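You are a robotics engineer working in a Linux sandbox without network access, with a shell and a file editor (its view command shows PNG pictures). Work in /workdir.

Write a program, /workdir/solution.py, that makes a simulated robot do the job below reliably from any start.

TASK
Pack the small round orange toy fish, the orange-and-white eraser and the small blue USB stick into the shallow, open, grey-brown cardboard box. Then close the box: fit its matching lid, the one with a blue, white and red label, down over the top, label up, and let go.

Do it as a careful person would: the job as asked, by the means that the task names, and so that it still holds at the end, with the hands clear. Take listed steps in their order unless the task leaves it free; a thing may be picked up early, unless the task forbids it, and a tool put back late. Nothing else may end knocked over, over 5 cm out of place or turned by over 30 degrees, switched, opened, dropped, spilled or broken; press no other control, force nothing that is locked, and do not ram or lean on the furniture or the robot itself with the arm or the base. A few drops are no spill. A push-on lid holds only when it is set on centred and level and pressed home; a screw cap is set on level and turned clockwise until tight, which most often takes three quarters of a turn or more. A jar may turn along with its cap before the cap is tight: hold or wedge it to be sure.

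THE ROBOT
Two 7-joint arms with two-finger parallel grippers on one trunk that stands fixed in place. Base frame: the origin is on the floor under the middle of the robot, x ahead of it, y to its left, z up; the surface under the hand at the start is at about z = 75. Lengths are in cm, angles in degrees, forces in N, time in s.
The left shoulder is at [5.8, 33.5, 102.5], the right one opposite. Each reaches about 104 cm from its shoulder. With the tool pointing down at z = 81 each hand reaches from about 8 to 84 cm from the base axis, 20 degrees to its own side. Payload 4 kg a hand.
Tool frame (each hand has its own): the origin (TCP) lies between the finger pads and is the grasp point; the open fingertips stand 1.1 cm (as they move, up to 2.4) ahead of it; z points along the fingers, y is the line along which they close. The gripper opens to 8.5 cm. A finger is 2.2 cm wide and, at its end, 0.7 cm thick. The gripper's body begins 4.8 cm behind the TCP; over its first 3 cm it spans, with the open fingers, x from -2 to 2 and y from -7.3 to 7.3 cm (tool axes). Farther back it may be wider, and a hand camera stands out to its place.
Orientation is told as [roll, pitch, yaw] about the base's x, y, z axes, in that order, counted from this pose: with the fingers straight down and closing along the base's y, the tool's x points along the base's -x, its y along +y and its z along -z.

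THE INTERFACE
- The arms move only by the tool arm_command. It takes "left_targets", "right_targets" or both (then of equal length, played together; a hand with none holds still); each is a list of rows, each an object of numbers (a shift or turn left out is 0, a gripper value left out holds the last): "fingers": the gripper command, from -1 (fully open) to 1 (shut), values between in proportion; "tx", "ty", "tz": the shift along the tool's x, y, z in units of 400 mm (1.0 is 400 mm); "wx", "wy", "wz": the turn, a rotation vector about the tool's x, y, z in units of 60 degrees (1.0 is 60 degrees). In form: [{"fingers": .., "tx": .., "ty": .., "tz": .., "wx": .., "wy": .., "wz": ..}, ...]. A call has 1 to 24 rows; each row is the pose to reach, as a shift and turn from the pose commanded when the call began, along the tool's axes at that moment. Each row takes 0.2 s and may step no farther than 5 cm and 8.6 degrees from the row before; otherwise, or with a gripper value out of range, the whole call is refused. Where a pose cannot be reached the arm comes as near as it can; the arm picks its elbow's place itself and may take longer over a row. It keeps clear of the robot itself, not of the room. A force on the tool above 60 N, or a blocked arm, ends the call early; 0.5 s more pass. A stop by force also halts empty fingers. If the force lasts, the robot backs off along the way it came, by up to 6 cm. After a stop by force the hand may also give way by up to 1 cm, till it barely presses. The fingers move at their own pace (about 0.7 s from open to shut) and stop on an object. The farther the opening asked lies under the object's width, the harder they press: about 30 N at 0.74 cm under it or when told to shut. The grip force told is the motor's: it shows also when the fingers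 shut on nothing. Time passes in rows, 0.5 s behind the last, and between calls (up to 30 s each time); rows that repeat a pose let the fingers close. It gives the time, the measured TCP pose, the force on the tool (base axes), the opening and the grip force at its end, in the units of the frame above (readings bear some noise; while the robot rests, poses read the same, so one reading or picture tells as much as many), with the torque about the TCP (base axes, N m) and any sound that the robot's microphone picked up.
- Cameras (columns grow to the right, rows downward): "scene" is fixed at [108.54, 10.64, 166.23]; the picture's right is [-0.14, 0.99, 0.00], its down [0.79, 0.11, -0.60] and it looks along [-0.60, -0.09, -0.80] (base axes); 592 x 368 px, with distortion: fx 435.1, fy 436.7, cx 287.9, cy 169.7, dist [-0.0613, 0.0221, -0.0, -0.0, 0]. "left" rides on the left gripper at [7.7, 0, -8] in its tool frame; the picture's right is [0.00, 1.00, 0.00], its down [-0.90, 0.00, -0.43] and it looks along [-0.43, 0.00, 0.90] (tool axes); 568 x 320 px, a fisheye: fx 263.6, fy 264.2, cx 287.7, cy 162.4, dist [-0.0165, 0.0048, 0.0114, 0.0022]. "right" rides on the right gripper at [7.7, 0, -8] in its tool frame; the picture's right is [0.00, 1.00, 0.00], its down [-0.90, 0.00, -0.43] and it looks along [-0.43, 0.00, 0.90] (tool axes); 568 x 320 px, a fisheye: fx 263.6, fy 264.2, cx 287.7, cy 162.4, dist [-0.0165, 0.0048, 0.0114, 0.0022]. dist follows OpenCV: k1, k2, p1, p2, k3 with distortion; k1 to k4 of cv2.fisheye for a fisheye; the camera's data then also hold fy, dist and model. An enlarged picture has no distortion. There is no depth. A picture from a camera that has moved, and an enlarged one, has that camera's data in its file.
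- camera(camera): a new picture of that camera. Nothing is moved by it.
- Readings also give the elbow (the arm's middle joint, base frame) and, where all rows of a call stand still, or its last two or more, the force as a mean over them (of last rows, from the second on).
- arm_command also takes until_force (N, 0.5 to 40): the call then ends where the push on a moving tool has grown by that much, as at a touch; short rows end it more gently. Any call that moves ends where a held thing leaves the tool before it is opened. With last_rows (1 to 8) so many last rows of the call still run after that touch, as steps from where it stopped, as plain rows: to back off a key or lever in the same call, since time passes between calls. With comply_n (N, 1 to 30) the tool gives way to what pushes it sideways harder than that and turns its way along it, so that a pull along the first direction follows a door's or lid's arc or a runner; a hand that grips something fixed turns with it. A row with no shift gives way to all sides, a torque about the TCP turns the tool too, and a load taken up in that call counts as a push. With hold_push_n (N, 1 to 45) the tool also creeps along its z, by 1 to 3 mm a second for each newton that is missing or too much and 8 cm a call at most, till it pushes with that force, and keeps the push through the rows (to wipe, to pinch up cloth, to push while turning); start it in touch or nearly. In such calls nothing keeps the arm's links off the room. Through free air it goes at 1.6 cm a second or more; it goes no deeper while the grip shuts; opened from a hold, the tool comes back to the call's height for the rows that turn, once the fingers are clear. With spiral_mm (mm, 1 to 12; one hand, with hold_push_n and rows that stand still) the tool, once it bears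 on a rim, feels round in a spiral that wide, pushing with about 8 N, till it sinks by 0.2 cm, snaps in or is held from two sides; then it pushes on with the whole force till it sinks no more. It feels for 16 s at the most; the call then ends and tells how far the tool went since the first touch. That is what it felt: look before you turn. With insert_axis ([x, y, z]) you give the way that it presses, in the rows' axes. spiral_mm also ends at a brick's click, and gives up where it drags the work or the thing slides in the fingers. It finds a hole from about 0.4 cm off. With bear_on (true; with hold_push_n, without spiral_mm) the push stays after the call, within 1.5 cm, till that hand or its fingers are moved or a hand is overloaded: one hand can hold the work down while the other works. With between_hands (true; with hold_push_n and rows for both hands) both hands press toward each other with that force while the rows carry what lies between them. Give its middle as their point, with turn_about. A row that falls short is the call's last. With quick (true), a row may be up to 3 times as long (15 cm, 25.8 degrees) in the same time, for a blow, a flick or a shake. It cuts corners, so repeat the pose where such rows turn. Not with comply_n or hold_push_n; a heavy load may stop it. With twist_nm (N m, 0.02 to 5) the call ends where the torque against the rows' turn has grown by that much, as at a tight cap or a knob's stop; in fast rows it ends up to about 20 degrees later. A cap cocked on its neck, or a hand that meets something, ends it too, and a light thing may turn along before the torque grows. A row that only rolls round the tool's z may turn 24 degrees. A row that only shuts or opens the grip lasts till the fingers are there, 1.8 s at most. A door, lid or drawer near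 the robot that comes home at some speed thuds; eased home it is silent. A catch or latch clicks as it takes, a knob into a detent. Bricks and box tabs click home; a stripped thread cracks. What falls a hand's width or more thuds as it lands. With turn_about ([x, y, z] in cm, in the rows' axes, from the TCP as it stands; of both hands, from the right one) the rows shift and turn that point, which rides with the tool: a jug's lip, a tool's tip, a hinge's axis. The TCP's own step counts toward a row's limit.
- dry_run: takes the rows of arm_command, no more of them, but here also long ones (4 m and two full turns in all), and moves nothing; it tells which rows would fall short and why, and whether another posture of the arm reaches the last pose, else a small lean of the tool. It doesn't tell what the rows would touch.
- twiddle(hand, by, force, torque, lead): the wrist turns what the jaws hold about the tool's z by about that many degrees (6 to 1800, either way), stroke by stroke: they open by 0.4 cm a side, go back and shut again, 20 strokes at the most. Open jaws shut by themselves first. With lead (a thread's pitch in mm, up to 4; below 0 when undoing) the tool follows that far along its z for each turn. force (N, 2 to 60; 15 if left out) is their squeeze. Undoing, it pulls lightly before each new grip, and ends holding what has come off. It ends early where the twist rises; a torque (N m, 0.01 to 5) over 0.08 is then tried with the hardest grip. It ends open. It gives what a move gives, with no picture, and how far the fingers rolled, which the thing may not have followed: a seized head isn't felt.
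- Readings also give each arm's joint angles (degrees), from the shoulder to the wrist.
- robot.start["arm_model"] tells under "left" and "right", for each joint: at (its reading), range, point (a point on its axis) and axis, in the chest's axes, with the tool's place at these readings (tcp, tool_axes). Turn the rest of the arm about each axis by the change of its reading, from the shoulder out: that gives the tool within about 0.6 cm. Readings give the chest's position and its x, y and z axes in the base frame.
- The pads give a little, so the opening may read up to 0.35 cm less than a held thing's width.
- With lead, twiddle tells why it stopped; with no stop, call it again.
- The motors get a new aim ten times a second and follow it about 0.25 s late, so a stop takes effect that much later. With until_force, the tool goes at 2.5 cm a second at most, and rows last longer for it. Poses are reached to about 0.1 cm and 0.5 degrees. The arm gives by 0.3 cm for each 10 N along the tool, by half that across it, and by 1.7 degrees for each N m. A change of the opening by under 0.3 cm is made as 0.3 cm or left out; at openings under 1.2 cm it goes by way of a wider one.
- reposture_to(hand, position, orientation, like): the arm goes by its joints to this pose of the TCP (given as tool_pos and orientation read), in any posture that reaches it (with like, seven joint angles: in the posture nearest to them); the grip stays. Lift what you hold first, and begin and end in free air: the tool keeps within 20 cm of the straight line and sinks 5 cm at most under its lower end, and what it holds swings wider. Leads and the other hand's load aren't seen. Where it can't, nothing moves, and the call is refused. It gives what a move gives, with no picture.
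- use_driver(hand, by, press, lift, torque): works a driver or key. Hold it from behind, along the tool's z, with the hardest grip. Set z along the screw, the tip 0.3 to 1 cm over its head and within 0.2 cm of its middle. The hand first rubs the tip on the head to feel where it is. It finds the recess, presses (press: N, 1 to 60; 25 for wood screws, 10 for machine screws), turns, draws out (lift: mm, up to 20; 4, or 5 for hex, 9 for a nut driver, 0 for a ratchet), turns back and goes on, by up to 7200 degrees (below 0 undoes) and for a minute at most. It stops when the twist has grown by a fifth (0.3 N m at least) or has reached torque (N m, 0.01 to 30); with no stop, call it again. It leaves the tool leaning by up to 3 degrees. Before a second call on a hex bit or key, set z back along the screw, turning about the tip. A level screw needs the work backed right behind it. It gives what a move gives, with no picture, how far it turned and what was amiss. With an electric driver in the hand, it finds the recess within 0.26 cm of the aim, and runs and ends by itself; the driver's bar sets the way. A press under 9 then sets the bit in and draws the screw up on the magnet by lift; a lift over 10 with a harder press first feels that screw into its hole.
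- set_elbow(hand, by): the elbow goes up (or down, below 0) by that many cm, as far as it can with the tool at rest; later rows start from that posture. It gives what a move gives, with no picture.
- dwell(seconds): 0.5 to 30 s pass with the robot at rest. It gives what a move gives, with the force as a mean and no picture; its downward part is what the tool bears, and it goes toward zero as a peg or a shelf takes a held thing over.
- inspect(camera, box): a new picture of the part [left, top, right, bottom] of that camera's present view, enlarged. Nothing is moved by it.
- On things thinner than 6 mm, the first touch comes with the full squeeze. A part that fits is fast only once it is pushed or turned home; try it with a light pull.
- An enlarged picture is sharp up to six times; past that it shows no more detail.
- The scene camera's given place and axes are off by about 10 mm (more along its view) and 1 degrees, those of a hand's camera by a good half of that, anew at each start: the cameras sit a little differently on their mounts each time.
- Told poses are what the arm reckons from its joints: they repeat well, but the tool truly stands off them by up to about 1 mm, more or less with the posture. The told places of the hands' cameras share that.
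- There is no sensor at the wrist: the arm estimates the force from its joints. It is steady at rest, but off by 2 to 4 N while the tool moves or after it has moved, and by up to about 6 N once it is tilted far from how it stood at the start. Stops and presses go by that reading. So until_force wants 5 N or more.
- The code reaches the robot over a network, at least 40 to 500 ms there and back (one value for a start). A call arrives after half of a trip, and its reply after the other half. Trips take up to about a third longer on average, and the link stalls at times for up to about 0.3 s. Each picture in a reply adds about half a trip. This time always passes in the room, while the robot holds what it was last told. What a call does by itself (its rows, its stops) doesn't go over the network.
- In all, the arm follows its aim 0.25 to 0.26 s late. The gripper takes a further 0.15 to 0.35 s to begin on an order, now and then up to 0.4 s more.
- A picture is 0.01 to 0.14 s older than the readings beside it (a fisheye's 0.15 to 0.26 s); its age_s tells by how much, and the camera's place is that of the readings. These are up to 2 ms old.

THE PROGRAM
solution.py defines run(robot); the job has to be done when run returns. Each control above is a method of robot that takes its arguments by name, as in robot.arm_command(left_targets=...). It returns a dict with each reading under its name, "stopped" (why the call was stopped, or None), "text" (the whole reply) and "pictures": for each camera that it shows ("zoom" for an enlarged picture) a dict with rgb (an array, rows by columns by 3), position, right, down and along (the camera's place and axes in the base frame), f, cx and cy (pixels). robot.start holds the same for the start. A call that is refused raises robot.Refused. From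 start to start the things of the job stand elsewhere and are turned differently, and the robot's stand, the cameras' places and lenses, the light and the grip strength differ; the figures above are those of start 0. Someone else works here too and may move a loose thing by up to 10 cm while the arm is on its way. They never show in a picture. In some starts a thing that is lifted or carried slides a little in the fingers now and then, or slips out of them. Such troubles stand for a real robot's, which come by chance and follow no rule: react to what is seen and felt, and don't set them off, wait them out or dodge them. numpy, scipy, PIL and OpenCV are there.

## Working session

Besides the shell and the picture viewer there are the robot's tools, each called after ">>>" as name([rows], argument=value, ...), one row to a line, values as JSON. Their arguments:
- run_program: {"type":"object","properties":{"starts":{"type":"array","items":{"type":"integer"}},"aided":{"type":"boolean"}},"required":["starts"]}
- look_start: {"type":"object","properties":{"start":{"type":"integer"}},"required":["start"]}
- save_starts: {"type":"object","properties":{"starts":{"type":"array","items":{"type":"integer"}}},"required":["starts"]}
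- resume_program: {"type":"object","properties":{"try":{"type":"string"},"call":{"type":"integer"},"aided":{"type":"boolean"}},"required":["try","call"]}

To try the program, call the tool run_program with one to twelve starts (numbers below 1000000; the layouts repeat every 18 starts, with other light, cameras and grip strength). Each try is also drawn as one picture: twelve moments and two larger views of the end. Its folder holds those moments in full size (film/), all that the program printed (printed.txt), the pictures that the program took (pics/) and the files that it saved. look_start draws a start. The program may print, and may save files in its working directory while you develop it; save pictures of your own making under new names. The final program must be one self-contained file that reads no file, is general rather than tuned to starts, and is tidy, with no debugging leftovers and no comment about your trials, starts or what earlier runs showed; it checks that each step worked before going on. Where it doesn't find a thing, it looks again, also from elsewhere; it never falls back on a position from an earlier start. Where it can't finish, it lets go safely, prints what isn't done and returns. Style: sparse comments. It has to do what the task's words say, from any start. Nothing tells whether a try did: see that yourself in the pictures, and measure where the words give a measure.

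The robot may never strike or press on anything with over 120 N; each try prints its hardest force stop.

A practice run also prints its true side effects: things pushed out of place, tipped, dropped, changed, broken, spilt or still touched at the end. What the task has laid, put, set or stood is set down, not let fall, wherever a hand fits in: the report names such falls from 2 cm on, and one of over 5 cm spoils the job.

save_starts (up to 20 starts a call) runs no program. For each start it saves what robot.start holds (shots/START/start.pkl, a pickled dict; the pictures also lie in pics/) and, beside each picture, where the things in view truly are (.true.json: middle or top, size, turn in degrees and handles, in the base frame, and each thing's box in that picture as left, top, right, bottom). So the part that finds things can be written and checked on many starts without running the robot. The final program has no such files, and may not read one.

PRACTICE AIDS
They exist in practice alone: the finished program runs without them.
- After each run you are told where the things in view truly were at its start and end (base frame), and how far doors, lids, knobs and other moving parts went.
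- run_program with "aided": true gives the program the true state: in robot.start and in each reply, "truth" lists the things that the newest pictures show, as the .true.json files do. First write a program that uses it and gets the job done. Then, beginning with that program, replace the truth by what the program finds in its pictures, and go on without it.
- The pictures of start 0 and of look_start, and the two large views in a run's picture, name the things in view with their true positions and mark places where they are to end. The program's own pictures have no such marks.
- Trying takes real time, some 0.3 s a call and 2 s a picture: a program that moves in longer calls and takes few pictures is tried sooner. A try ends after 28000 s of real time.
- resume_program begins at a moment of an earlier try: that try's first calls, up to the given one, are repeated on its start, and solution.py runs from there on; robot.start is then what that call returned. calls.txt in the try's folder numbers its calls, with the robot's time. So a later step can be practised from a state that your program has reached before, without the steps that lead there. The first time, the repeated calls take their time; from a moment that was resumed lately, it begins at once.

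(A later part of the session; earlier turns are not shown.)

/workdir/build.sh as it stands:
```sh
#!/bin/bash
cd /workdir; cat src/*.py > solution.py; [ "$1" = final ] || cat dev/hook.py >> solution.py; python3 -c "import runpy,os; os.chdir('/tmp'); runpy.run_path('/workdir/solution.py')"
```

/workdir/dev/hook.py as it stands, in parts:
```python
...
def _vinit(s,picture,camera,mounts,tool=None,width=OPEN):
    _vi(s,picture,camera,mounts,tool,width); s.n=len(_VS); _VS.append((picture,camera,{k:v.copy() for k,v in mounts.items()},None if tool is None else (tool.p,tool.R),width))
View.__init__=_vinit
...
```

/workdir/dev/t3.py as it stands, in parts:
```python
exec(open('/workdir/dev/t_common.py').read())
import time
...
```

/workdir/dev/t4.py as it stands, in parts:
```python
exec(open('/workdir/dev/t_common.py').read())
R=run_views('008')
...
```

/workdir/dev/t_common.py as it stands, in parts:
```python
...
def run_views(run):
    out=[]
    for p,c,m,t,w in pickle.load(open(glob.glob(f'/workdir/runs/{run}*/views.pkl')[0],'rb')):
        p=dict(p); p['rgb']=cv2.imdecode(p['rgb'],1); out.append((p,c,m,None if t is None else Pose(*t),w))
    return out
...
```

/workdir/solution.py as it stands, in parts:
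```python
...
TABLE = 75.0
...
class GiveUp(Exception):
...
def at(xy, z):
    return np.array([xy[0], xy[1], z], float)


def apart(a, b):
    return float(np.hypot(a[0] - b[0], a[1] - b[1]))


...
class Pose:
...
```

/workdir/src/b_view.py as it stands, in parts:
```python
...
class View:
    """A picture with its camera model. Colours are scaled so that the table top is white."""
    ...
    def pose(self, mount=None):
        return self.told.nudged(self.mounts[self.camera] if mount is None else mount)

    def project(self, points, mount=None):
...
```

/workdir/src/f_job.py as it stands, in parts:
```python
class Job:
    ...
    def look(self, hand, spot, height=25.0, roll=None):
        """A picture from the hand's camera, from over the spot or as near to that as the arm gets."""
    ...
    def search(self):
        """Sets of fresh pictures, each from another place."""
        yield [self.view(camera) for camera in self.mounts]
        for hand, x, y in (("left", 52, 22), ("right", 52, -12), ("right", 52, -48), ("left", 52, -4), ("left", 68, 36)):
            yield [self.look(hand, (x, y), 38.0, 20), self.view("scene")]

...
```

View /workdir/view/m.png

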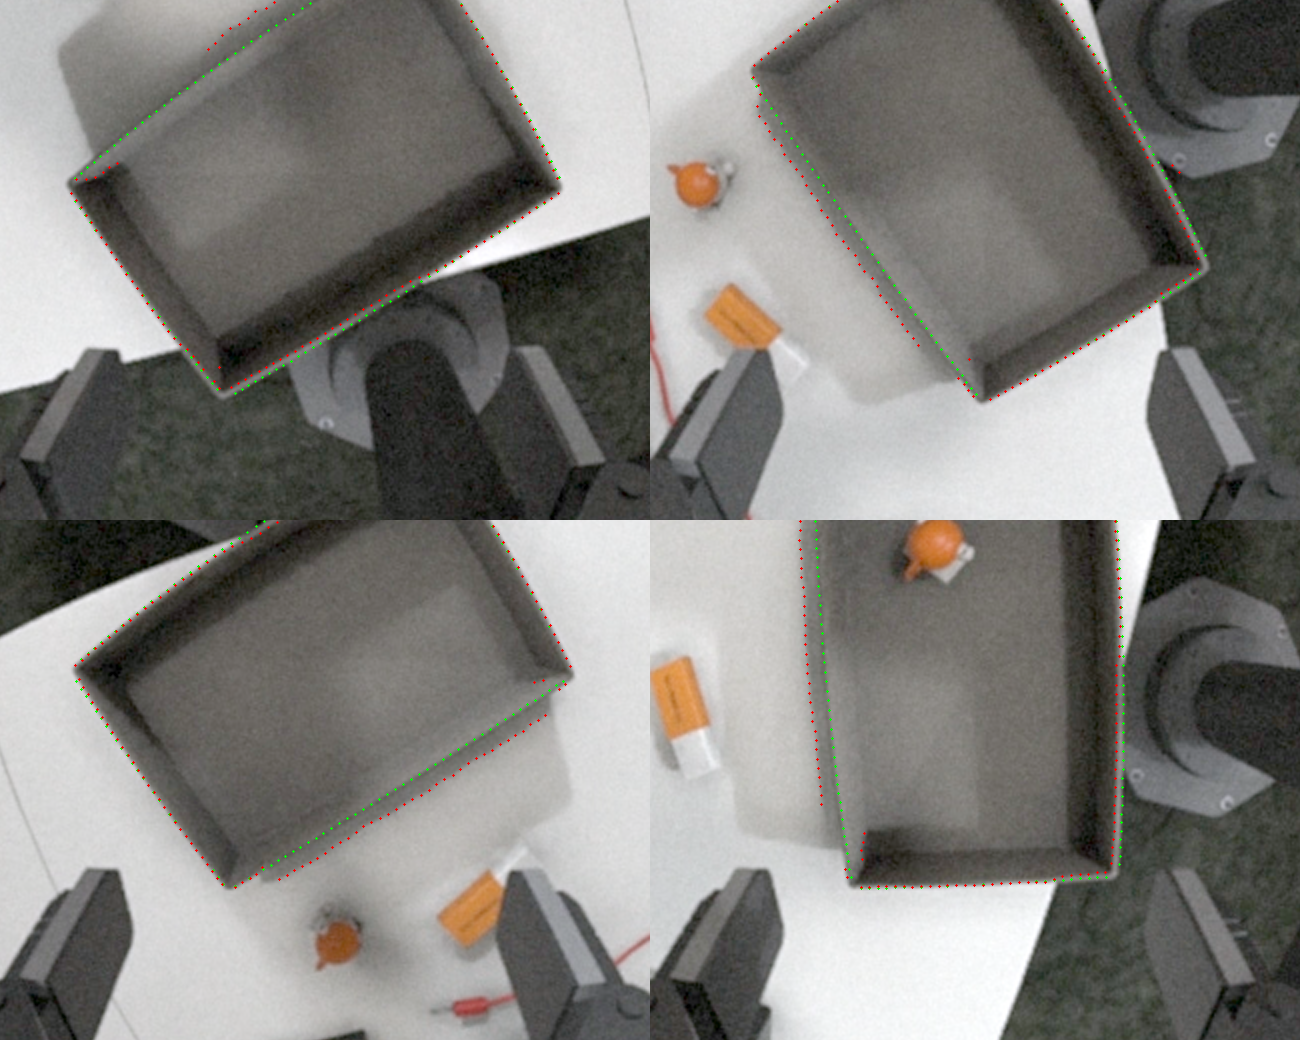

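```bash
cd /workdir; python3 - <<'E'
import re
s=open('src/f_job.py').read()
s=s.replace('self.look(hand, (x, y), 38.0, 20)','self.look(hand, at((x, y), TABLE), 38.0, 20)')
open('src/f_job.py','w').write(s)
h=open('dev/hook.py').read()
h=h.replace("None if tool is None else (tool.p,tool.R),width))","None if tool is None else (tool.p,tool.R),width,dict(_T)))")
open('dev/hook.py','w').write(h)
t=open('dev/t_common.py').read()
t=t.replace("for p,c,m,t,w in pickle","for p,c,m,t,w,*T in pickle").replace("Pose(*t),w))","Pose(*t),w,T[0] if T else {}))")
open('dev/t_common.py','w').write(t)
E
./build.sh; cat >> solution.py <<'E'
_p=Job.put_lid_on
def _p1(s,a):
    r=_p(s,a)
    if r and apart(s.lid.p,s.box.p)<3:
        s.look('right',s.lid.p); raise GiveUp('dev stop')
    return r
Job.put_lid_on=_p1
E
```

```text
(no output)
```

>>> run_program(starts=[1,2,3,4,5,6], aided=true)

```text
start 1: the program ran to its end; ended at 435 s after 278 calls; force stops 0; side effects: none; picture: runs/009_start1/film.png
truly, at the start (base frame, cm): toy fish middle [57.6, 4.6, 76.5], turned 180.0 degrees; flat cardboard box middle [53.0, -11.5, 76.9], turned 5.0 degrees; eraser middle [63.9, 11.4, 75.6], turned -150.0 degrees; usb stick middle [72.1, 38.3, 75.4], turned -70.0 degrees; cardboard box lid middle [49.2, -31.5, 75.9], turned 131.0 degrees; spare power adapter middle [57.0, 28.0, 77.6], turned -90.0 degrees; recorder play key middle [75.5, 15.7, 80.6], slid to -0.0 (shut 0.0, open 0.3); recorder record key middle [75.5, 18.4, 80.6], slid to -0.0 (shut 0.0, open 0.3); recorder rewind key middle [75.5, 13.0, 80.6], slid to -0.0 (shut 0.0, open 0.3); patch lead middle [69.3, 17.9, 75.3]; recorder forward key middle [75.5, 10.3, 80.6], slid to -0.0 (shut 0.0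, open 0.3); patch lead plug middle [68.1, 5.7, 75.5], turned -11.0 degrees; recorder stop key middle [75.5, 7.6, 80.6], slid to -0.0 (shut 0.0, open 0.3); patch lead plug middle [69.7, 29.8, 75.5], turned -171.0 degrees; rechargeable battery middle [78.0, -24.3, 76.1], turned -90.0 degrees; rechargeable battery middle [78.0, -26.9, 76.1], turned -90.0 degrees
truly, at the end (base frame, cm): toy fish middle [46.9, -12.5, 76.9], turned 96.0 degrees; flat cardboard box middle [53.0, -11.5, 76.9], turned 5.0 degrees; eraser middle [57.0, -10.2, 76.0], turned -134.0 degrees; usb stick middle [50.9, -9.7, 75.8], turned -104.0 degrees; cardboard box lid middle [49.1, -32.9, 75.9], turned 177.0 degrees; studio headphones middle [48.2, 74.5, 79.2], turned -66.0 degrees; spare power adapter middle [57.0, 28.0, 77.6], turned -90.0 degrees
truly, parts that move: recorder play key slides from 0 (shut) to 3 (open) mm: -0 at the start, -0 to -0 on the way, -0 at the end; recorder record key slides from 0 (shut) to 3 (open) mm: -0 at the start, -0 to -0 on the way, -0 at the end; recorder rewind key slides from 0 (shut) to 3 (open) mm: -0 at the start, -0 to -0 on the way, -0 at the end; recorder forward key slides from 0 (shut) to 3 (open) mm: -0 at the start, -0 to -0 on the way, -0 at the end; recorder stop key slides from 0 (shut) to 3 (open) mm: -0 at the start, -0 to -0 on the way, -0 at the end; recorder lid turns from 0 (shut) to 95 (open) degrees: -0 at the start, -0 to -0 on the way, -0 at the end; right spring contact slides from 0 (shut) to 3 (open) mm: -0 at the start, -0 to -0 on the way, -0 at the end; notebook cover turns from 0 (shut) to 178 (open) degrees: -0 at the start, -0 to -0 on the way, -0 at the end
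Stopped: the lid would not go on
dict_keys(['toy fish', 'eraser', 'USB stick']) False

start 2: the program ran to its end; ended at 517 s after 269 calls; force stops 0; side effects: none; picture: runs/009_start2/film.png
truly, at the start (base frame, cm): toy fish middle [42.6, 6.1, 76.5], turned -103.0 degrees; flat cardboard box middle [49.9, -14.0, 76.9], turned 42.0 degrees; eraser middle [49.5, 22.5, 75.6], turned -164.0 degrees; usb stick middle [72.1, 28.3, 75.4], turned -70.0 degrees; cardboard box lid middle [59.0, -37.8, 75.9], turned -2.0 degrees; spare power adapter middle [57.0, 18.0, 77.6], turned -90.0 degrees; patch lead plug middle [69.7, 19.8, 75.5], turned -171.0 degrees; recorder record key middle [75.5, 8.4, 80.6], slid to -0.0 (shut 0.0, open 0.3); patch lead middle [69.3, 7.9, 75.3]; recorder play key middle [75.5, 5.7, 80.6], slid to -0.0 (shut 0.0, open 0.3); recorder rewind key middle [75.5, 3.0, 80.6], slid to -0.0 (shut 0.0, open 0.3); recorder forward key middle [75.5, 0.3, 80.6], slid to -0.0 (shut 0.0, open 0.3); recorder stop key middle [75.5, -2.4, 80.6], slid to -0.0 (shut 0.0, open 0.3); patch lead plug middle [68.1, -4.3, 75.5], turned -11.0 degrees; cassette middle [71.5, -15.0, 75.6], turned -87.0 degrees
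truly, at the end (base frame, cm): toy fish middle [45.8, -18.5, 76.9], turned -48.0 degrees; flat cardboard box middle [49.9, -14.0, 76.9], turned 42.0 degrees; eraser middle [52.5, -12.2, 76.0], turned -177.0 degrees; usb stick middle [46.9, -14.2, 75.8], turned 42.0 degrees; cardboard box lid middle [55.5, -38.7, 75.9], turned 12.0 degrees; studio headphones middle [48.2, 64.5, 79.2], turned -66.0 degrees
truly, parts that move: recorder record key slides from 0 (shut) to 3 (open) mm: -0 at the start, -0 to -0 on the way, -0 at the end; recorder play key slides from 0 (shut) to 3 (open) mm: -0 at the start, -0 to -0 on the way, -0 at the end; recorder rewind key slides from 0 (shut) to 3 (open) mm: -0 at the start, -0 to -0 on the way, -0 at the end; recorder forward key slides from 0 (shut) to 3 (open) mm: -0 at the start, -0 to -0 on the way, -0 at the end; recorder stop key slides from 0 (shut) to 3 (open) mm: -0 at the start, -0 to -0 on the way, -0 at the end; right spring contact slides from 0 (shut) to 3 (open) mm: -0 at the start, -0 to -0 on the way, -0 at the end; left spring contact slides from 0 (shut) to 3 (open) mm: -0 at the start, -0 to -0 on the way, -0 at the end; recorder lid turns from 0 (shut) to 95 (open) degrees: -0 at the start, -0 to -0 on the way, -0 at the end
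Stopped: the lid would not go on
dict_keys(['toy fish', 'eraser', 'USB stick']) False

start 3: the program ran to its end; ended at 99 s after 56 calls; force stops 0; side effects: eraser is still touched; picture: runs/009_start3/film.png
truly, at the start (base frame, cm): toy fish middle [47.1, 35.3, 76.5], turned 116.0 degrees; flat cardboard box middle [49.3, -19.3, 76.9], turned -101.0 degrees; eraser middle [60.3, 1.6, 75.6], turned 91.0 degrees; usb stick middle [72.1, 38.3, 75.4], turned -70.0 degrees; cardboard box lid middle [51.0, -40.8, 75.9], turned -24.0 degrees; spare power adapter middle [57.0, 28.0, 77.6], turned -90.0 degrees; rechargeable battery middle [78.0, -24.3, 76.1], turned -90.0 degrees; rechargeable battery middle [78.0, -26.9, 76.1], turned -90.0 degrees; rechargeable battery middle [78.0, -29.5, 76.1], turned -90.0 degrees; cassette middle [71.5, -5.0, 75.6], turned -87.0 degrees; wooden tray middle [78.0, -28.0, 75.6], turned -90.0 degrees; rechargeable battery middle [78.0, -32.1, 76.1], turned -90.0 degrees; patch lead plug middle [68.1, 5.7, 75.5], turned -11.0 degrees; patch lead middle [69.3, 17.9, 75.3]; recorder rewind key middle [75.5, 13.0, 80.6], slid to -0.0 (shut 0.0, open 0.3); recorder play key middle [75.5, 15.7, 80.6], slid to -0.0 (shut 0.0, open 0.3)
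truly, at the end (base frame, cm): toy fish middle [51.0, -13.5, 76.9], turned 170.0 degrees; flat cardboard box middle [49.3, -19.3, 76.9], turned -101.0 degrees; eraser middle [32.2, -48.8, 98.0], turned 90.0 degrees; usb stick middle [72.1, 38.3, 75.4], turned -70.0 degrees; cardboard box lid middle [51.0, -40.8, 75.9], turned -24.0 degrees; studio headphones middle [48.2, 74.5, 79.2], turned -66.0 degrees; spare power adapter middle [57.0, 28.0, 77.6], turned -90.0 degrees
truly, parts that move: recorder rewind key slides from 0 (shut) to 3 (open) mm: -0 at the start, -0 to -0 on the way, -0 at the end; recorder play key slides from 0 (shut) to 3 (open) mm: -0 at the start, -0 to -0 on the way, -0 at the end; notebook cover turns from 0 (shut) to 178 (open) degrees: -0 at the start, -0 to -0 on the way, -0 at the end; recorder stop key slides from 0 (shut) to 3 (open) mm: -0 at the start, -0 to -0 on the way, -0 at the end; recorder forward key slides from 0 (shut) to 3 (open) mm: -0 at the start, -0 to -0 on the way, -0 at the end; recorder record key slides from 0 (shut) to 3 (open) mm: -0 at the start, -0 to -0 on the way, -0 at the end; tape head slides from 0 (shut) to 3 (open) mm: -0 at the start, -0 to -0 on the way, -0 at the end; recorder lid turns from 0 (shut) to 95 (open) degrees: -0 at the start, -0 to -0 on the way, -0 at the end
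Stopped: the eraser can't be set down in the box
dict_keys(['toy fish']) False

start 4: the program ran to its end; ended at 193 s after 96 calls; force stops 0; side effects: none; picture: runs/009_start4/film.png
truly, at the start (base frame, cm): toy fish middle [47.6, -3.1, 76.5], turned 120.0 degrees; flat cardboard box middle [57.6, -28.4, 76.9], turned 126.0 degrees; eraser middle [63.4, -10.0, 75.6], turned -13.0 degrees; usb stick middle [77.1, 28.3, 75.4], turned -70.0 degrees; cardboard box lid middle [63.7, -57.1, 75.9], turned 87.0 degrees; spare power adapter middle [62.0, 18.0, 77.6], turned -90.0 degrees
truly, at the end (base frame, cm): toy fish middle [61.5, -33.3, 76.9], turned -146.0 degrees; flat cardboard box middle [57.6, -28.4, 76.9], turned 126.0 degrees; eraser middle [57.1, -24.6, 76.0], turned -5.0 degrees; usb stick middle [56.9, -31.7, 75.8], turned 10.0 degrees; cardboard box lid middle [63.7, -57.1, 75.9], turned 87.0 degrees; studio headphones middle [53.2, 64.5, 79.2], turned -66.0 degrees
truly, parts that move: notebook cover turns from 0 (shut) to 178 (open) degrees: -0 at the start, -0 to -0 on the way, -0 at the end; recorder stop key slides from 0 (shut) to 3 (open) mm: -0 at the start, -0 to -0 on the way, -0 at the end; recorder forward key slides from 0 (shut) to 3 (open) mm: -0 at the start, -0 to -0 on the way, -0 at the end; recorder rewind key slides from 0 (shut) to 3 (open) mm: -0 at the start, -0 to -0 on the way, -0 at the end; recorder play key slides from 0 (shut) to 3 (open) mm: -0 at the start, -0 to -0 on the way, -0 at the end; recorder record key slides from 0 (shut) to 3 (open) mm: -0 at the start, -0 to -0 on the way, -0 at the end; tape head slides from 0 (shut) to 3 (open) mm: -0 at the start, -0 to -0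 on the way, -0 at the end; recorder lid turns from 0 (shut) to 95 (open) degrees: -0 at the start, -0 to -0 on the way, -0 at the end
dict_keys(['eraser', 'USB stick']) False

start 5: the program ran to its end; ended at 78 s after 46 calls; force stops 0; side effects: toy fish is still touched; picture: runs/009_start5/film.png
truly, at the start (base frame, cm): toy fish middle [54.9, 0.3, 76.5], turned -166.0 degrees; flat cardboard box middle [54.3, -17.4, 76.9], turned 179.0 degrees; eraser middle [63.4, 27.8, 75.6], turned 24.0 degrees; usb stick middle [72.1, 28.3, 75.4], turned -70.0 degrees; cardboard box lid middle [51.0, -37.2, 75.9], turned 5.0 degrees; spare power adapter middle [57.0, 18.0, 77.6], turned -90.0 degrees; patch lead plug middle [69.7, 19.8, 75.5], turned -171.0 degrees; patch lead middle [69.3, 7.9, 75.3]; recorder record key middle [75.5, 8.4, 80.6], slid to -0.0 (shut 0.0, open 0.3); recorder play key middle [75.5, 5.7, 80.6], slid to -0.0 (shut 0.0, open 0.3); recorder rewind key middle [75.5, 3.0, 80.6], slid to -0.0 (shut 0.0, open 0.3); recorder forward key middle [75.5, 0.3, 80.6], slid to -0.0 (shut 0.0, open 0.3); patch lead plug middle [68.1, -4.3, 75.5], turned -11.0 degrees; recorder stop key middle [75.5, -2.4, 80.6], slid to -0.0 (shut 0.0, open 0.3); cassette middle [71.5, -15.0, 75.6], turned -87.0 degrees; recorder lid middle [82.7, 3.0, 80.8], turned to -0.0 degrees (shut 0.0, open 95.0)
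truly, at the end (base frame, cm): toy fish middle [32.2, -49.9, 97.6], turned 174.0 degrees; flat cardboard box middle [54.3, -17.4, 76.9], turned 179.0 degrees; eraser middle [63.4, 27.8, 75.6], turned 24.0 degrees; usb stick middle [72.1, 28.3, 75.4], turned -70.0 degrees; cardboard box lid middle [51.0, -37.2, 75.9], turned 5.0 degrees; studio headphones middle [48.2, 64.5, 79.2], turned -66.0 degrees
truly, parts that move: recorder record key slides from 0 (shut) to 3 (open) mm: -0 at the start, -0 to -0 on the way, -0 at the end; recorder play key slides from 0 (shut) to 3 (open) mm: -0 at the start, -0 to -0 on the way, -0 at the end; recorder rewind key slides from 0 (shut) to 3 (open) mm: -0 at the start, -0 to -0 on the way, -0 at the end; recorder forward key slides from 0 (shut) to 3 (open) mm: -0 at the start, -0 to -0 on the way, -0 at the end; recorder stop key slides from 0 (shut) to 3 (open) mm: -0 at the start, -0 to -0 on the way, -0 at the end; recorder lid turns from 0 (shut) to 95 (open) degrees: -0 at the start, -0 to -0 on the way, -0 at the end; tape head slides from 0 (shut) to 3 (open) mm: -0 at the start, -0 to -0 on the way, -0 at the end
Stopped: the toy fish can't be set down in the box
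dict_keys([]) False

start 6: the program ran to its end; ended at 271 s after 141 calls; force stops 0; side effects: none; picture: runs/009_start6/film.png
truly, at the start (base frame, cm): toy fish middle [63.5, 24.8, 76.5], turned -15.0 degrees; flat cardboard box middle [59.4, -16.4, 76.9], turned 83.0 degrees; eraser middle [55.6, 11.5, 75.6], turned -10.0 degrees; usb stick middle [77.1, 28.3, 75.4], turned -70.0 degrees; cardboard box lid middle [51.4, -60.3, 75.9], turned 107.0 degrees; spare power adapter middle [62.0, 18.0, 77.6], turned -90.0 degrees; patch lead plug middle [74.7, 19.8, 75.5], turned -171.0 degrees; patch lead middle [74.3, 7.9, 75.3]; cassette middle [76.5, -15.0, 75.6], turned -87.0 degrees
truly, at the end (base frame, cm): toy fish middle [59.9, -10.5, 76.9], turned -29.0 degrees; flat cardboard box middle [59.4, -16.4, 76.9], turned 83.0 degrees; eraser middle [62.2, -18.3, 76.0], turned -73.0 degrees; usb stick middle [57.4, -19.1, 75.8], turned 56.0 degrees; cardboard box lid middle [53.5, -44.7, 75.9], turned 106.0 degrees; studio headphones middle [53.2, 64.5, 79.2], turned -66.0 degrees
truly, parts that move: notebook cover turns from 0 (shut) to 178 (open) degrees: -0 at the start, -0 to -0 on the way, -0 at the end; recorder stop key slides from 0 (shut) to 3 (open) mm: -0 at the start, -0 to -0 on the way, -0 at the end; recorder forward key slides from 0 (shut) to 3 (open) mm: -0 at the start, -0 to -0 on the way, -0 at the end; recorder rewind key slides from 0 (shut) to 3 (open) mm: -0 at the start, -0 to -0 on the way, -0 at the end; recorder play key slides from 0 (shut) to 3 (open) mm: -0 at the start, -0 to -0 on the way, -0 at the end; recorder record key slides from 0 (shut) to 3 (open) mm: -0 at the start, -0 to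 -0 on the way, -0 at the end; recorder lid turns from 0 (shut) to 95 (open) degrees: -0 at the start, -0 to -0 on the way, -0 at the end; tape head slides from 0 (shut) to 3 (open) mm: -0 at the start, -0 to -0 on the way, -0 at the end
Stopped: there is no room to take the lid with both hands
dict_keys(['toy fish', 'eraser', 'USB stick']) False
```

```bash
cd /workdir; cat > dev/lg.sh <<'E'
#!/bin/bash
# lg.sh run_start from to [pattern to drop]
awk -v a=$2 -v b=$3 '$1>=a && $1<=b' /workdir/runs/$1/log.txt | grep -v -E "${4:-zzzz}" | sed -e 's/  */ /g' -e 's/ t0.0>/>/g' -e 's/ 75\. \]/]/g' -e 's/chest axes.*//' -e 's/stopped in row/row/' -e 's/the force on the tool changed by as much as was asked; the commanded pose now li/force/' | cut -c1-${W:-190}
E
chmod +x dev/lg.sh; dev/lg.sh 009_start1 120 260 'sight|plan_p(ick|lace)'; echo; dev/lg.sh 009_start5 0 100 'sight'
```

```text
 123.4 plan_lid [ <[ 49.23 -31.42] y131.0> <[ 52.98 -11.5] y4.7> []] -> [1 [<[ 49.23 -33.42] y131.0> <[ 49.23 -33.42] y176.0>]]
 123.4 > slide_lid [ [<[ 49.23 -33.42] y131.0> <[ 49.23 -33.42] y176.0>]]
 127.4 fit_block [[vright26] <[ 49.23 -31.42] y131.0> LID True]level=False reach=1.40 -> Fit(<[ 49.63 -31.27 75.46] y129.2 t6.1> sh[0.55] sl0.095 good)
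 128.6 STOP call 74: row 8 (right hand): the force on the tool changed by as much as was asked; the commanded pose now l L[32.12, 50.0, 100.11] R[49.42, -31.43, 77.99] w8.52,8.52
 130.7 touch_lid [ right -119.77] -> 79.09
 138.6 slide_lid -> None
 138.6 > locate [ LID <[ 49.23 -33.42] y176.0> right]
 140.1 TRUTH lid ([49.5, -33.7, 75.9], 177.0, 0)
 140.1 fit_block [[vright27] <[ 49.5 -33.5] y175.0> LID True]level=False reach=1.40 -> Fit(<[ 49.52 -33.56 74.96] y176.9 t0.1> sh[0.84] sl0.058 good)
 140.1 fit_block [[vright27] <[ 49.52 -33.56] y176.9> LID True]reach=0.50 -> Fit(<[ 49.52 -33.56] y176.9> sh[0.84] sl0.021 good)
 140.1 locate -> <[ 49.52 -33.56] y176.9>
 145.3 plan_lid [ <[ 49.52 -33.56] y176.9> <[ 52.98 -11.5] y4.7> []] -> [1 []]
 145.3 > put_lid_on [ 1]
 153.1 fit_block [[vleft30 vright31] <[ 49.52 -33.56] y176.9> LID True]level=False reach=1.40 -> Fit(<[ 49.49 -33.59 75.06] y177.0 t0.7> sh[0.83 0.81] sl0.037 good)
 153.1 fit_block [[vleft30 vright31] <[ 49.49 -33.59] y177.0> LID True]reach=0.50 -> Fit(<[ 49.51 -33.59] y177.1> sh[0.8 0.76] sl0.021 good)
 153.1 dry every row is in reach
 153.1 two call 89: L[49.78, -24.52, 79.78] F[2.2, 2.3, 1.0] R[49.03, -42.69, 79.79] F[-3.2, 0.2, -1.5]
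 155.0 two call 90: L[49.8, -24.47, 76.77] F[0.3, 1.4, -1.6] R[49.02, -42.72, 76.73] F[-1.6, 0.9, -2.0]
 156.8 two call 91: L[49.83, -25.82, 76.8] F[1.7, 8.0, 1.3] R[49.19, -41.41, 76.83] F[-3.9, -6.9, -2.3]
 158.6 clasping [ 1] -> 
 158.6 > deliver [ <[ 49.51 -33.59] y87.1> 1 <[ 49.51 -33.59 81.3 ] y87.1> <[ 52.98 -11.5 81.3 ] y94.7>]
 158.6 two call 92: L[45.28, -4.29, 82.98] F[1.1, 7.8, 1.1] R[46.62, -19.82, 83.07] F[-3.1, -6.8, -1.6]
 162.0 clasping [ 1] -> 
 162.0 TRUTH lid ([46.0, -12.1, 82.3], -176.0, 1)
 162.0 fit_block [[vleft32 vright33] <[ 52.98 -11.5] y4.7> BOX]reach=0.80 -> Fit(<[ 53.04 -11.44] y4.7> sh[0.93 0.82] sl0.118 good)
 162.0 two call 95: L[52.36, -3.71, 82.95] F[-0.8, 8.7, 1.0] R[53.71, -19.25, 83.01] F[-1.7, -5.0, 0.0]
 163.8 TRUTH lid ([53.1, -11.5, 82.2], -176.0, 0)
 163.8 fit_block [[vleft34 vright35] <[ 53.04 -11.44 81.3 ] y-175.3> LID True]level=False reach=1.00 -> Fit(<[ 53.16 -11.23 81.51] y-175.7 t4.2> sh[0.22 0.6 ] sl0.072 BAD)
 163.8 clasping [ 1] -> 
 163.8 two call 98: L[45.31, -4.23, 83.0] F[0.6, 9.4, -1.3] R[46.7, -19.76, 83.07] F[0.2, -5.7, -2.8]
 165.8 TRUTH lid ([46.1, -12.0, 82.3], -176.0, 1)
 165.8 fit_block [[vleft36 vright37] <[ 53.04 -11.44] y4.7> BOX]reach=0.80 -> Fit(<[ 53.04 -11.44] y4.7> sh[0. 0.] slinf BAD)
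 165.8 two call 101: L[49.83, -25.79, 78.52] F[1.7, 7.6, -0.6] R[49.17, -41.36, 78.77] F[-0.5, -7.2, -2.7]
 168.9 two call 102: L[49.82, -25.83, 76.74] F[1.7, 10.1, 2.7] R[49.18, -41.4, 76.85] F[-1.8, -6.1, -3.1]
 170.5 deliver -> None
 170.5 two call 103: L[49.79, -24.68, 76.78] F[0.9, 2.3, -0.3] R[48.98, -42.49, 76.78] F[-2.1, 1.8, -2.9]
 171.9 two call 104: L[49.81, -24.67, 85.83] F[1.6, 1.2, -0.6] R[48.98, -42.48, 85.76] F[-2.2, 0.7, -3.6]
 173.2 put_lid_on -> True
 173.2 > locate [ LID <[ 49.51 -33.59] y177.1> right]
 178.9 TRUTH lid ([49.4, -33.6, 75.9], 177.0, 0)
 178.9 fit_block [[vright38] <[ 49.5 -33.5] y175.0> LID True]level=False reach=1.40 -> Fit(<[ 49.44 -33.49 74.95] y176.9 t0.2> sh[0.83] sl0.061 good)
 178.9 fit_block [[vright38] <[ 49.44 -33.49] y176.9> LID True]reach=0.50 -> Fit(<[ 49.43 -33.48] y176.9> sh[0.83] sl0.023 good)
 178.9 locate -> <[ 49.43 -33.48] y176.9>
 183.9 plan_lid [ <[ 49.43 -33.48] y176.9> <[ 53.04 -11.44] y4.7> []] -> [1 []]
 183.9 > put_lid_on [ 1]
 191.7 fit_block [[vleft41 vright42] <[ 49.43 -33.48] y176.9> LID True]level=False reach=1.40 -> Fit(<[ 49.5 -33.48 75.02] y177.0 t0.7> sh[0.83 0.81] sl0.034 good)
 191.7 fit_block [[vleft41 vright42] <[ 49.5 -33.48] y177.0> LID True]reach=0.50 -> Fit(<[ 49.49 -33.48] y177.0> sh[0.83 0.8 ] sl0.021 good)
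 191.7 dry every row is in reach
 191.7 two call 117: L[49.82, -24.35, 79.76] F[2.1, 1.5, 0.6] R[48.95, -42.56, 79.77] F[-2.9, 1.7, -1.4]
 193.4 two call 118: L[49.72, -24.32, 76.74] F[1.4, 1.5, 1.2] R[48.97, -42.6, 76.76] F[-3.3, 0.3, -0.7]
 195.2 two call 119: L[49.84, -25.7, 76.81] F[0.3, 11.0, 3.0] R[49.05, -41.28, 76.8] F[-3.7, -9.5, -3.6]
 197.0 clasping [ 1] -> 
 197.0 > deliver [ <[ 49.49 -33.48] y87.0> 1 <[ 49.49 -33.48 81.3 ] y87.0> <[ 53.04 -11.44 81.3 ] y94.7>]
 197.0 two call 120: L[45.32, -4.24, 82.93] F[-0.2, 6.9, -0.1] R[46.65, -19.77, 83.02] F[-2.9, -5.9, -2.2]
 200.3 clasping [ 1] -> 
 200.3 TRUTH lid ([46.0, -12.0, 82.2], -175.0, 1)
 200.3 TRUTH lid ([46.0, -12.0, 82.2], -176.0, 1)
 200.3 fit_block [[vleft43 vright44] <[ 53.04 -11.44] y4.7> BOX]reach=0.80 -> Fit(<[ 53.06 -11.43] y4.6> sh[0.88 0.8 ] sl0.156 BAD)
 200.3 two call 123: L[49.85, -25.69, 78.53] F[3.1, 6.9, 0.4] R[49.12, -41.28, 78.81] F[-3.2, -5.4, -1.2]
 203.3 two call 124: L[49.83, -25.71, 76.76] F[2.1, 8.5, 4.3] R[49.11, -41.28, 76.79] F[-1.3, -6.2, -2.1]
 204.8 deliver -> None
 204.8 two call 125: L[49.8, -24.56, 76.76] F[2.0, 2.8, 0.5] R[48.99, -42.36, 76.74] F[-2.3, 1.3, -1.2]
 206.1 two call 126: L[49.72, -24.49, 85.67] F[3.2, -0.5, 1.3] R[48.92, -42.39, 85.75] F[-2.1, -0.6, -1.7]
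 208.2 put_lid_on -> True
 208.2 > locate [ LID <[ 49.49 -33.48] y177.0> right]
 214.6 TRUTH lid ([49.4, -33.5, 75.9], 177.0, 0)
 214.6 fit_block [[vright45] <[ 49.5 -33.5] y175.0> LID True]level=False reach=1.40 -> Fit(<[ 49.42 -33.39 74.96] y176.9 t0.1> sh[0.83] sl0.062 good)
 214.6 fit_block [[vright45] <[ 49.42 -33.39] y176.9> LID True]reach=0.50 -> Fit(<[ 49.41 -33.39] y176.9> sh[0.83] sl0.022 good)
 214.6 locate -> <[ 49.41 -33.39] y176.9>
 219.7 plan_lid [ <[ 49.41 -33.39] y176.9> <[ 53.04 -11.44] y4.7> []] -> [1 []]
 219.7 > put_lid_on [ 1]
 227.4 fit_block [[vleft48 vright49] <[ 49.41 -33.39] y176.9> LID True]level=False reach=1.40 -> Fit(<[ 49.39 -33.41 74.99] y177.1 t0.4> sh[0.68 0.83] sl0.036 good)
 227.4 fit_block [[vleft48 vright49] <[ 49.39 -33.41] y177.1> LID True]reach=0.50 -> Fit(<[ 49.38 -33.41] y177.0> sh[0.68 0.81] sl0.024 good)
 227.4 dry every row is in reach
 227.4 two call 139: L[49.72, -24.33, 79.8] F[1.6, 1.9, 1.3] R[48.86, -42.54, 79.78] F[-0.4, 0.2, -1.1]
 229.3 two call 140: L[49.69, -24.3, 76.81] F[4.1, 2.1, 1.8] R[48.85, -42.56, 76.75] F[-2.7, -0.4, -1.6]
 231.1 two call 141: L[49.82, -25.64, 76.81] F[1.9, 7.4, 2.7] R[49.01, -41.2, 76.78] F[-3.6, -6.8, -2.3]
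 232.9 clasping [ 1] -> 
 232.9 > deliver [ <[ 49.38 -33.41] y87.0> 1 <[ 49.38 -33.41 81.3 ] y87.0> <[ 53.04 -11.44 81.3 ] y94.7>]
 232.9 two call 142: L[45.4, -4.26, 82.99] F[0.6, 9.0, -1.2] R[46.65, -19.79, 83.1] F[-1.4, -6.0, -2.0]
 236.3 clasping [ 1] -> 
 236.3 TRUTH lid ([46.1, -12.0, 82.2], -175.0, 1)
 236.3 fit_block [[vleft50 vright51] <[ 53.04 -11.44] y4.7> BOX]reach=0.80 -> Fit(<[ 53.09 -11.53] y5.2> sh[0.85 0.8 ] sl0.142 good)
 236.3 two call 145: L[52.41, -3.78, 82.97] F[-1.6, 7.5, -0.5] R[53.77, -19.32, 83.06] F[-1.5, -5.8, -2.2]
 238.2 TRUTH lid ([53.1, -11.5, 82.2], -175.0, 1)
 238.2 fit_block [[vleft52 vright53] <[ 53.09 -11.53 81.3 ] y-174.8> LID True]level=False reach=1.00 -> Fit(<[ 53.17 -11.43 81.2 ] y-175.2 t2.7> sh[0.31 0.66] sl0.062 BAD)
 238.2 clasping [ 1] -> 
 238.2 two call 148: L[45.42, -4.4, 82.99] F[4.4, 9.1, -0.6] R[46.83, -19.89, 83.07] F[-1.3, -7.1, -1.5]
 240.2 TRUTH lid ([46.2, -12.1, 82.2], -175.0, 1)
 240.2 fit_block [[vleft54 vright55] <[ 53.09 -11.53] y5.2> BOX]reach=0.80 -> Fit(<[ 53.09 -11.53] y5.2> sh[0. 0.] slinf BAD)
 240.2 two call 151: L[49.79, -25.57, 78.59] F[3.0, 7.4, -1.0] R[49.02, -41.18, 78.82] F[-2.9, -6.1, -0.8]
 243.2 two call 152: L[49.78, -25.63, 76.75] F[1.0, 8.0, 3.1] R[48.98, -41.23, 76.85] F[-4.5, -7.8, -1.9]
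 244.6 deliver -> None
 244.6 two call 153: L[49.7, -24.43, 76.78] F[-1.2, 0.1, -1.4] R[48.88, -42.3, 76.75] F[-2.8, -1.0, -1.4]
 245.9 two call 154: L[49.71, -24.51, 85.8] F[-1.5, 2.0, -0.4] R[48.93, -42.35, 85.81] F[-3.3, 1.2, -3.5]
 247.1 put_lid_on -> True
 247.1 > locate [ LID <[ 49.38 -33.41] y177.0> right]
 253.0 TRUTH lid ([49.3, -33.4, 75.9], 177.0, 0)
 253.0 fit_block [[vright56] <[ 49.5 -33.5] y175.0> LID True]level=False reach=1.40 -> Fit(<[ 49.32 -33.31 74.96] y176.9 t0.1> sh[0.83] sl0.062 good)
 253.0 fit_block [[vright56] <[ 49.32 -33.31] y176.9> LID True]reach=0.50 -> Fit(<[ 49.31 -33.31] y176.9> sh[0.83] sl0.022 good)
 253.0 locate -> <[ 49.31 -33.31] y176.9>
 258.0 plan_lid [ <[ 49.31 -33.31] y176.9> <[ 53.09 -11.53] y5.2> []] -> [1 []]
 258.0 > put_lid_on [ 1]

 0.0 > locate [ LID <[ 51. -37. 75.] y5.0> right]
 6.9 TRUTH fish ([54.9, 0.3, 76.5], -166.0, 0)
 6.9 TRUTH box ([54.3, -17.4, 76.9], 179.0, 0)
 6.9 TRUTH eraser ([63.4, 27.8, 75.6], 24.0, 0)
 6.9 TRUTH usb ([72.1, 28.3, 75.4], -70.0, 90)
 6.9 TRUTH lid ([51.0, -37.2, 75.9], 5.0, 0)
 15.4 fit_block [[vright4 vright5 vright6] <[ 51. -37. 75.] y5.0> LID True]calibrate=True reach=2.40 -> Fit(<[ 50.92 -37.2] y4.6> sh[1. 0.94 0.88] sl0.013 {'right': array([ 0.36, 0.31, -0.74
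 15.4 locate -> <[ 50.92 -37.2] y4.6>
 15.4 > locate [ BOX <[ 57. -17. 75.] y0.0> left]
 34.3 fit_block [[vleft8 vleft9 vleft10] <[ 55. -17.5] y0.0> BOX False]calibrate=True reach=2.40 -> Fit(<[ 54.32 -17.41] y-1.3> sh[0.84 0.81 1. ] sl0.015 {'left': array([ 0.32, 0.09, -0.72, 
 34.3 locate -> <[ 54.32 -17.41] y-1.3>
 34.3 > find_item [ toy fish]
 42.3 find_item -> S([54.88 0.21] y-77 w2.3 m0.6)
 42.3 > pick [ right toy fish S([54.88 0.21] y-77 w2.3 m0.6)]
 42.3 plan_pick [ right toy fish S([54.88 0.21] y-77 w2.3 m0.6) <[ 54.32 -17.41] y-1.3>] -> [<[54.88 0.21 77.73] y-77.2> 5.00]
 43.8 plan_pick [ right toy fish S([54.93 0.23] y-75 w2.3 m0.4) <[ 54.32 -17.41] y-1.3>] -> [<[54.93 0.23 77.73] y-75.1> 5.00]
 48.5 grip call 26: w 8.53,2.89 f 0.1,24.7
 50.0 pick -> True
 50.0 > place [ right toy fish]
 51.4 plan_place [ right toy fish <[ 54.32 -17.41] y-1.3> ] -> <[ 48.31 -17.77 77.93] y-1.7>
 54.4 TRUTH fish ([48.1, -17.6, 81.8], -104.0, 18)
 54.4 fit_block [[vright13] <[ 54.32 -17.41] y-1.3> BOX]reach=0.80 -> Fit(<[ 54.34 -17.38] y-1.0> sh[1.] sl0.057 good)
 54.4 STOP call 30: row 6 (right hand): the force on the tool changed by as much as was asked; the commanded pose now l L[32.01, 49.92, 99.95] R[48.36, -17.75, 79.67] w8.53,2.21
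 58.4 > refind_box [ right]
 60.0 TRUTH fish ([47.7, -17.6, 89.8], -105.0, 22)
 60.0 fit_block [[vright14] <[34. 2. 75.] y90.0> BOX] -> Fit(<[33.86 2.02] y89.8> sh[0.59] sl0.175 BAD)
 60.0 fit_block [[vright14] <[ 43.5 -36.5] y5.0> BOX] -> Fit(<[ 43.02 -36.38] y4.5> sh[0.27] sl0.150 BAD)
 60.0 fit_block [[vright14] <[ 34. -44.5] y90.0> BOX] -> Fit(<[ 33.66 -44.8] y89.6> sh[0.69] sl0.145 good)
 62.0 TRUTH fish ([47.7, -17.5, 97.9], -105.0, 22)
 62.0 fit_block [[vright15] <[34. 12. 75.] y90.0> BOX] -> Fit(<[33.85 11.47] y89.8> sh[0.36] sl0.175 BAD)
 62.0 fit_block [[vright15] <[ 33.5 -50.5] y90.0> BOX] -> Fit(<[ 33.59 -53.37] y89.7> sh[0.54] sl0.092 good)
 62.0 fit_block [[vright15] <[ 54.5 -17.5] y0.0> BOX] -> Fit(<[ 54.8 -17.57] y-0.8> sh[0.72] sl0.099 good)
 62.0 refind_box -> None
 62.0 plan_place [ right toy fish <[ 54.8 -17.57] y-0.8> ] -> <[ 48.79 -17.98 77.93] y-2.1>
 64.7 TRUTH fish ([48.6, -17.8, 81.8], -102.0, 20)
 64.7 fit_block [[vright16] <[ 54.8 -17.57] y-0.8> BOX]reach=0.80 -> Fit(<[ 54.33 -17.38] y-0.9> sh[1.02] sl0.055 good)
 64.7 STOP call 38: row 6 (right hand): the force on the tool changed by as much as was asked; the commanded pose now l L[32.01, 49.92, 99.95] R[48.71, -18.0, 79.65] w8.53,2.21
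 68.8 > refind_box [ right]
 70.3 TRUTH fish ([48.3, -17.7, 89.9], -103.0, 23)
 70.3 fit_block [[vright17] <[34. 3. 75.] y90.0> BOX] -> Fit(<[33.9 2.64] y89.8> sh[0.6] sl0.087 good)
 70.3 fit_block [[vright17] <[ 54.5 -17.5] y0.0> BOX] -> Fit(<[ 54.95 -17.49] y-1.0> sh[0.89] sl0.077 good)
 70.3 refind_box -> None
 70.3 plan_place [ right toy fish <[ 54.95 -17.49] y-1.0> ] -> <[ 48.95 -17.88 77.93] y-2.1>
 72.4 TRUTH fish ([48.9, -17.6, 81.8], -99.0, 23)
 72.4 fit_block [[vright18] <[ 54.95 -17.49] y-1.0> BOX]reach=0.80 -> Fit(<[ 55.66 -17.41] y-0.9> sh[1.02] sl0.061 good)
 72.4 > refind_box [ right]
 74.1 TRUTH fish ([48.5, -17.6, 89.8], -103.0, 23)
 74.1 fit_block [[vright19] <[ 54.5 -17.5] y0.0> BOX] -> Fit(<[ 54.89 -17.47] y-1.0> sh[0.88] sl0.075 good)
 74.1 refind_box -> None
```

```bash
cd /workdir; grep -h -E "grip call|TRUTH fish|STOP|plan_pick . .* toy|plan_place . .* toy" runs/009_start{2,3,4,6}/log.txt | sed -e 's/  */ /g' -e 's/stopped in row/row/' -e 's/the force on the tool changed by as much as was asked; the commanded pose now li/force/' | cut -c1-150 | head -70; python3 - <<'E'
import json
for t in json.load(open('/workdir/shots/5/pics/000_left.true.json'))['things']:
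    if t['name'] in('toy fish','eraser','usb stick'): print(t)
E
```

```text
 7.9 TRUTH fish ([42.6, 6.1, 76.5], -103.0, 0)
 43.0 plan_pick [ left toy fish S([42.7 6.15] y-14 w2.3 m0.3) <[ 50.07 -13.94 75. ] y41.5 t0.0>] -> [<[42.7 6.15 77.73] y-13.6 t0.0> 5.00]
 45.1 plan_pick [ left toy fish S([42.74 6.13] y-12 w2.4 m0.5) <[ 50.07 -13.94 75. ] y41.5 t0.0>] -> [<[42.74 6.13 77.73] y-12.0 t0.0> 5.00]
 50.8 grip call 25: w 2.89,8.51 f 25.6,0.1
 54.3 plan_place [ left toy fish <[ 50.07 -13.94 75. ] y41.5 t0.0> ] -> <[ 45.91 -18.29 77.93] y42.9 t0.0>
 57.4 TRUTH fish ([45.8, -18.5, 83.0], -48.0, 0)
 57.4 STOP call 29: row 7 (left hand): force L[45.94, -18.33, 78.17] R[32.0, -49.98, 100.02] w2.89,8.51
 67.2 TRUTH fish ([45.8, -18.5, 76.9], -48.0, 0)
 80.5 grip call 41: w 0.0,8.51 f 18.5,0.0
 97.1 grip call 52: w 2.18,8.51 f 25.8,0.0
 105.3 STOP call 56: row 7 (left hand): force L[53.71, -12.05, 77.94] R[32.0, -49.98, 100.02] w2.18,8.51
 127.9 grip call 67: w 1.81,8.51 f 26.2,0.0
 136.4 STOP call 71: row 7 (left hand): force L[46.62, -13.83, 78.31] R[32.0, -49.98, 100.02] w1.81,8.51
 166.6 STOP call 87: row 8 (right hand): the force on the tool changed by as much as was asked; the commanded pose now l L[32.04, 49.96, 99.98] R[59.0
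 499.7 STOP call 263: row 4 (left hand): force L[54.05, -30.98, 76.66] R[57.17, -46.49, 77.19] w8.51,8.51
 7.5 TRUTH fish ([47.1, 35.3, 76.5], 116.0, 0)
 40.4 plan_pick [ left toy fish S([47.14 35.29] y-155 w2.3 m0.7) <[ 49.34 -19.32 75. ] y78.6 t0.0>] -> [<[47.14 35.29 77.73] y25.3 t0.0> 5.00]
 42.0 plan_pick [ left toy fish S([47.18 35.25] y-155 w2.4 m0.6) <[ 49.34 -19.32 75. ] y78.6 t0.0>] -> [<[47.18 35.25 77.73] y24.9 t0.0> 5.00]
 46.7 grip call 25: w 2.88,8.52 f 22.4,0.1
 49.8 plan_place [ left toy fish <[ 49.34 -19.32 75. ] y78.6 t0.0> ] -> <[ 51.01 -13.53 77.93] y79.4 t0.0>
 54.2 TRUTH fish ([51.0, -13.6, 83.0], 169.0, 2)
 54.2 STOP call 29: row 7 (left hand): force L[51.02, -13.49, 78.23] R[32.05, -50.0, 100.03] w2.88,8.52
 61.6 TRUTH fish ([51.0, -13.5, 76.9], 170.0, 0)
 79.0 grip call 42: w 8.52,2.21 f 0.1,22.2
 8.3 TRUTH fish ([47.6, -3.1, 76.5], 120.0, 0)
 46.8 plan_pick [ right toy fish S([47.52 -3.15] y-149 w2.1 m0.4) <[ 57.5 -28.62 75. ] y124.7 t0.0>] -> [<[47.52 -3.15 77.73] y30.7 t0.0> 5.00]
 62.3 plan_pick [ right toy fish S([47.53 -3.08] y-149 w2.4 m0.7) <[ 57.5 -28.62 75. ] y124.7 t0.0>] -> [<[47.53 -3.08 77.73] y30.6 t0.0> 5.00]
 67.2 grip call 29: w 8.51,2.88 f 0.0,22.0
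 70.3 plan_place [ right toy fish <[ 57.5 -28.62 75. ] y124.7 t0.0> ] -> <[ 61.33 -33.26 77.93] y124.7 t0.0>
 79.0 TRUTH fish ([61.5, -33.2, 82.9], -146.0, 2)
 79.0 STOP call 34: row 7 (right hand): the force on the tool changed by as much as was asked; the commanded pose now l L[32.08, 49.96, 99.92] R[61.47
 87.5 TRUTH fish ([61.5, -33.3, 76.9], -146.0, 0)
 100.3 grip call 45: w 8.51,2.24 f 0.1,21.4
 106.1 STOP call 49: row 7 (right hand): the force on the tool changed by as much as was asked; the commanded pose now l L[32.08, 49.96, 99.92] R[55.9
 130.7 grip call 61: w 1.79,8.51 f 21.7,0.1
 142.1 STOP call 66: row 8 (left hand): force L[56.61, -30.28, 78.71] R[32.08, -50.18, 100.01] w1.79,8.51
 8.1 TRUTH fish ([63.5, 24.8, 76.5], -15.0, 0)
 43.0 plan_pick [ left toy fish S([63.47 24.8 ] y75 w2.3 m0.4) <[ 59.42 -16.39 75. ] y82.4 t0.0>] -> [<[63.47 24.8 77.73] y75.0 t0.0> 4.39]
 46.3 plan_pick [ left toy fish S([63.44 24.86] y73 w2.3 m0.5) <[ 59.42 -16.39 75. ] y82.4 t0.0>] -> [<[63.44 24.86 77.73] y93.2 t0.0> 5.00]
 52.0 grip call 25: w 2.76,8.52 f 38.0,0.1
 55.3 plan_place [ left toy fish <[ 59.42 -16.39 75. ] y82.4 t0.0> ] -> <[ 59.71 -10.37 77.93] y87.0 t0.0>
 58.9 TRUTH fish ([59.9, -10.5, 83.0], -27.0, 2)
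 58.9 STOP call 29: row 7 (left hand): force L[59.7, -10.34, 78.17] R[32.03, -49.99, 99.98] w2.68,8.52
 68.0 TRUTH fish ([59.9, -10.5, 76.9], -29.0, 0)
 86.8 grip call 41: w 8.52,0.0 f 0.1,28.8
 107.7 STOP call 52: row 7 (left hand): force L[60.02, 12.46, 78.59] R[31.99, -49.98, 99.98] w3.48,8.48
 118.8 STOP call 59: row 7 (left hand): force L[59.98, 12.49, 78.63] R[31.99, -49.98, 99.98] w3.44,8.48
 129.8 STOP call 66: row 7 (left hand): force L[60.01, 12.58, 78.64] R[31.99, -49.98, 99.98] w3.44,8.48
 140.0 STOP call 73: row 7 (left hand): force L[60.55, 12.42, 78.6] R[31.99, -49.98, 99.98] w3.52,8.48
 150.2 STOP call 80: row 7 (left hand): force L[60.51, 12.43, 78.62] R[31.99, -49.98, 99.98] w3.44,8.48
 168.0 grip call 88: w 1.8,8.48 f 37.7,0.0
 176.4 STOP call 92: row 7 (left hand): force L[57.06, -18.86, 78.42] R[31.99, -49.98, 99.98] w1.8,8.48
 196.3 STOP call 102: row 7 (left hand): force L[59.96, 12.51, 78.64] R[31.99, -49.98, 99.98] w3.44,8.48
 214.7 grip call 111: w 2.2,8.48 f 37.7,0.0
 221.8 STOP call 115: row 8 (left hand): force L[61.27, -15.38, 78.76] R[31.99, -49.97, 99.98] w2.2,8.48
 252.5 STOP call 132: row 8 (right hand): the force on the tool changed by as much as was asked; the commanded pose now l L[31.91, 50.03, 100.05] R[51
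{'name': 'toy fish', 'centre': [54.9, 0.3, 76.5], 'size': [2.9, 2.4, 3.0], 'yaw': -166.0, 'tilt': 0, 'foot_top_z': [75.0, 78.0], 'box': [137, 131, 161, 152]}
{'name': 'eraser', 'centre': [63.4, 27.8, 75.6], 'size': [6.2, 2.2, 1.2], 'yaw': 24.0, 'tilt': 0, 'foot_top_z': [75.0, 76.2], 'box': [317, 170, 343, 209]}
{'name': 'usb stick', 'centre': [72.1, 28.3, 75.4], 'size': [1.8, 0.8, 4.0], 'yaw': -70.0, 'tilt': 90, 'foot_top_z': [75.0, 75.8], 'box': [321, 222, 338, 246]}
```

```bash
cd /workdir; cat > dev/t4.py <<'E'
exec(open('/workdir/dev/t_common.py').read())
ims=[]
for run in ('008_start0','009_start1','009_start2','009_start3','009_start4','009_start5','009_start6'):
    R=run_views(run); n=0
    for i,(p,c,m,t,w,T) in enumerate(R):
        if t is None or 'fish' not in T: continue
        f=np.array(T['fish'][0]); v=View(p,c,R[-1][2],t,w)
        d=np.linalg.norm(v.pose().p-f); q=v.project(f[None])[0]
        if d<20 and 40<q[0]<530 and 40<q[1]<280 and n<4:
            n+=1
            im=cv2.getRectSubPix(p['rgb'],(80,80),tuple(map(float,q))); im=cv2.resize(im,(240,240),interpolation=cv2.INTER_CUBIC)[...,::-1].copy()
            cv2.putText(im,f'{run[-1]}:{i} y{T["fish"][1]} t{T["fish"][2]}',(2,12),0,.45,(0,255,255)); ims.append(im)
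ims+=[ims[0]*0]*(-len(ims)%6)
cv2.imwrite('/workdir/view/m.png',np.vstack([np.hstack(ims[k:k+6]) for k in range(0,len(ims),6)]))
E
python3 dev/t4.py
```

```text
Traceback (most recent call last):
  File "/workdir/dev/t4.py", line 13, in <module>
    ims+=[ims[0]*0]*(-len(ims)%6)
          ~~~^^^
IndexError: list index out of range
```

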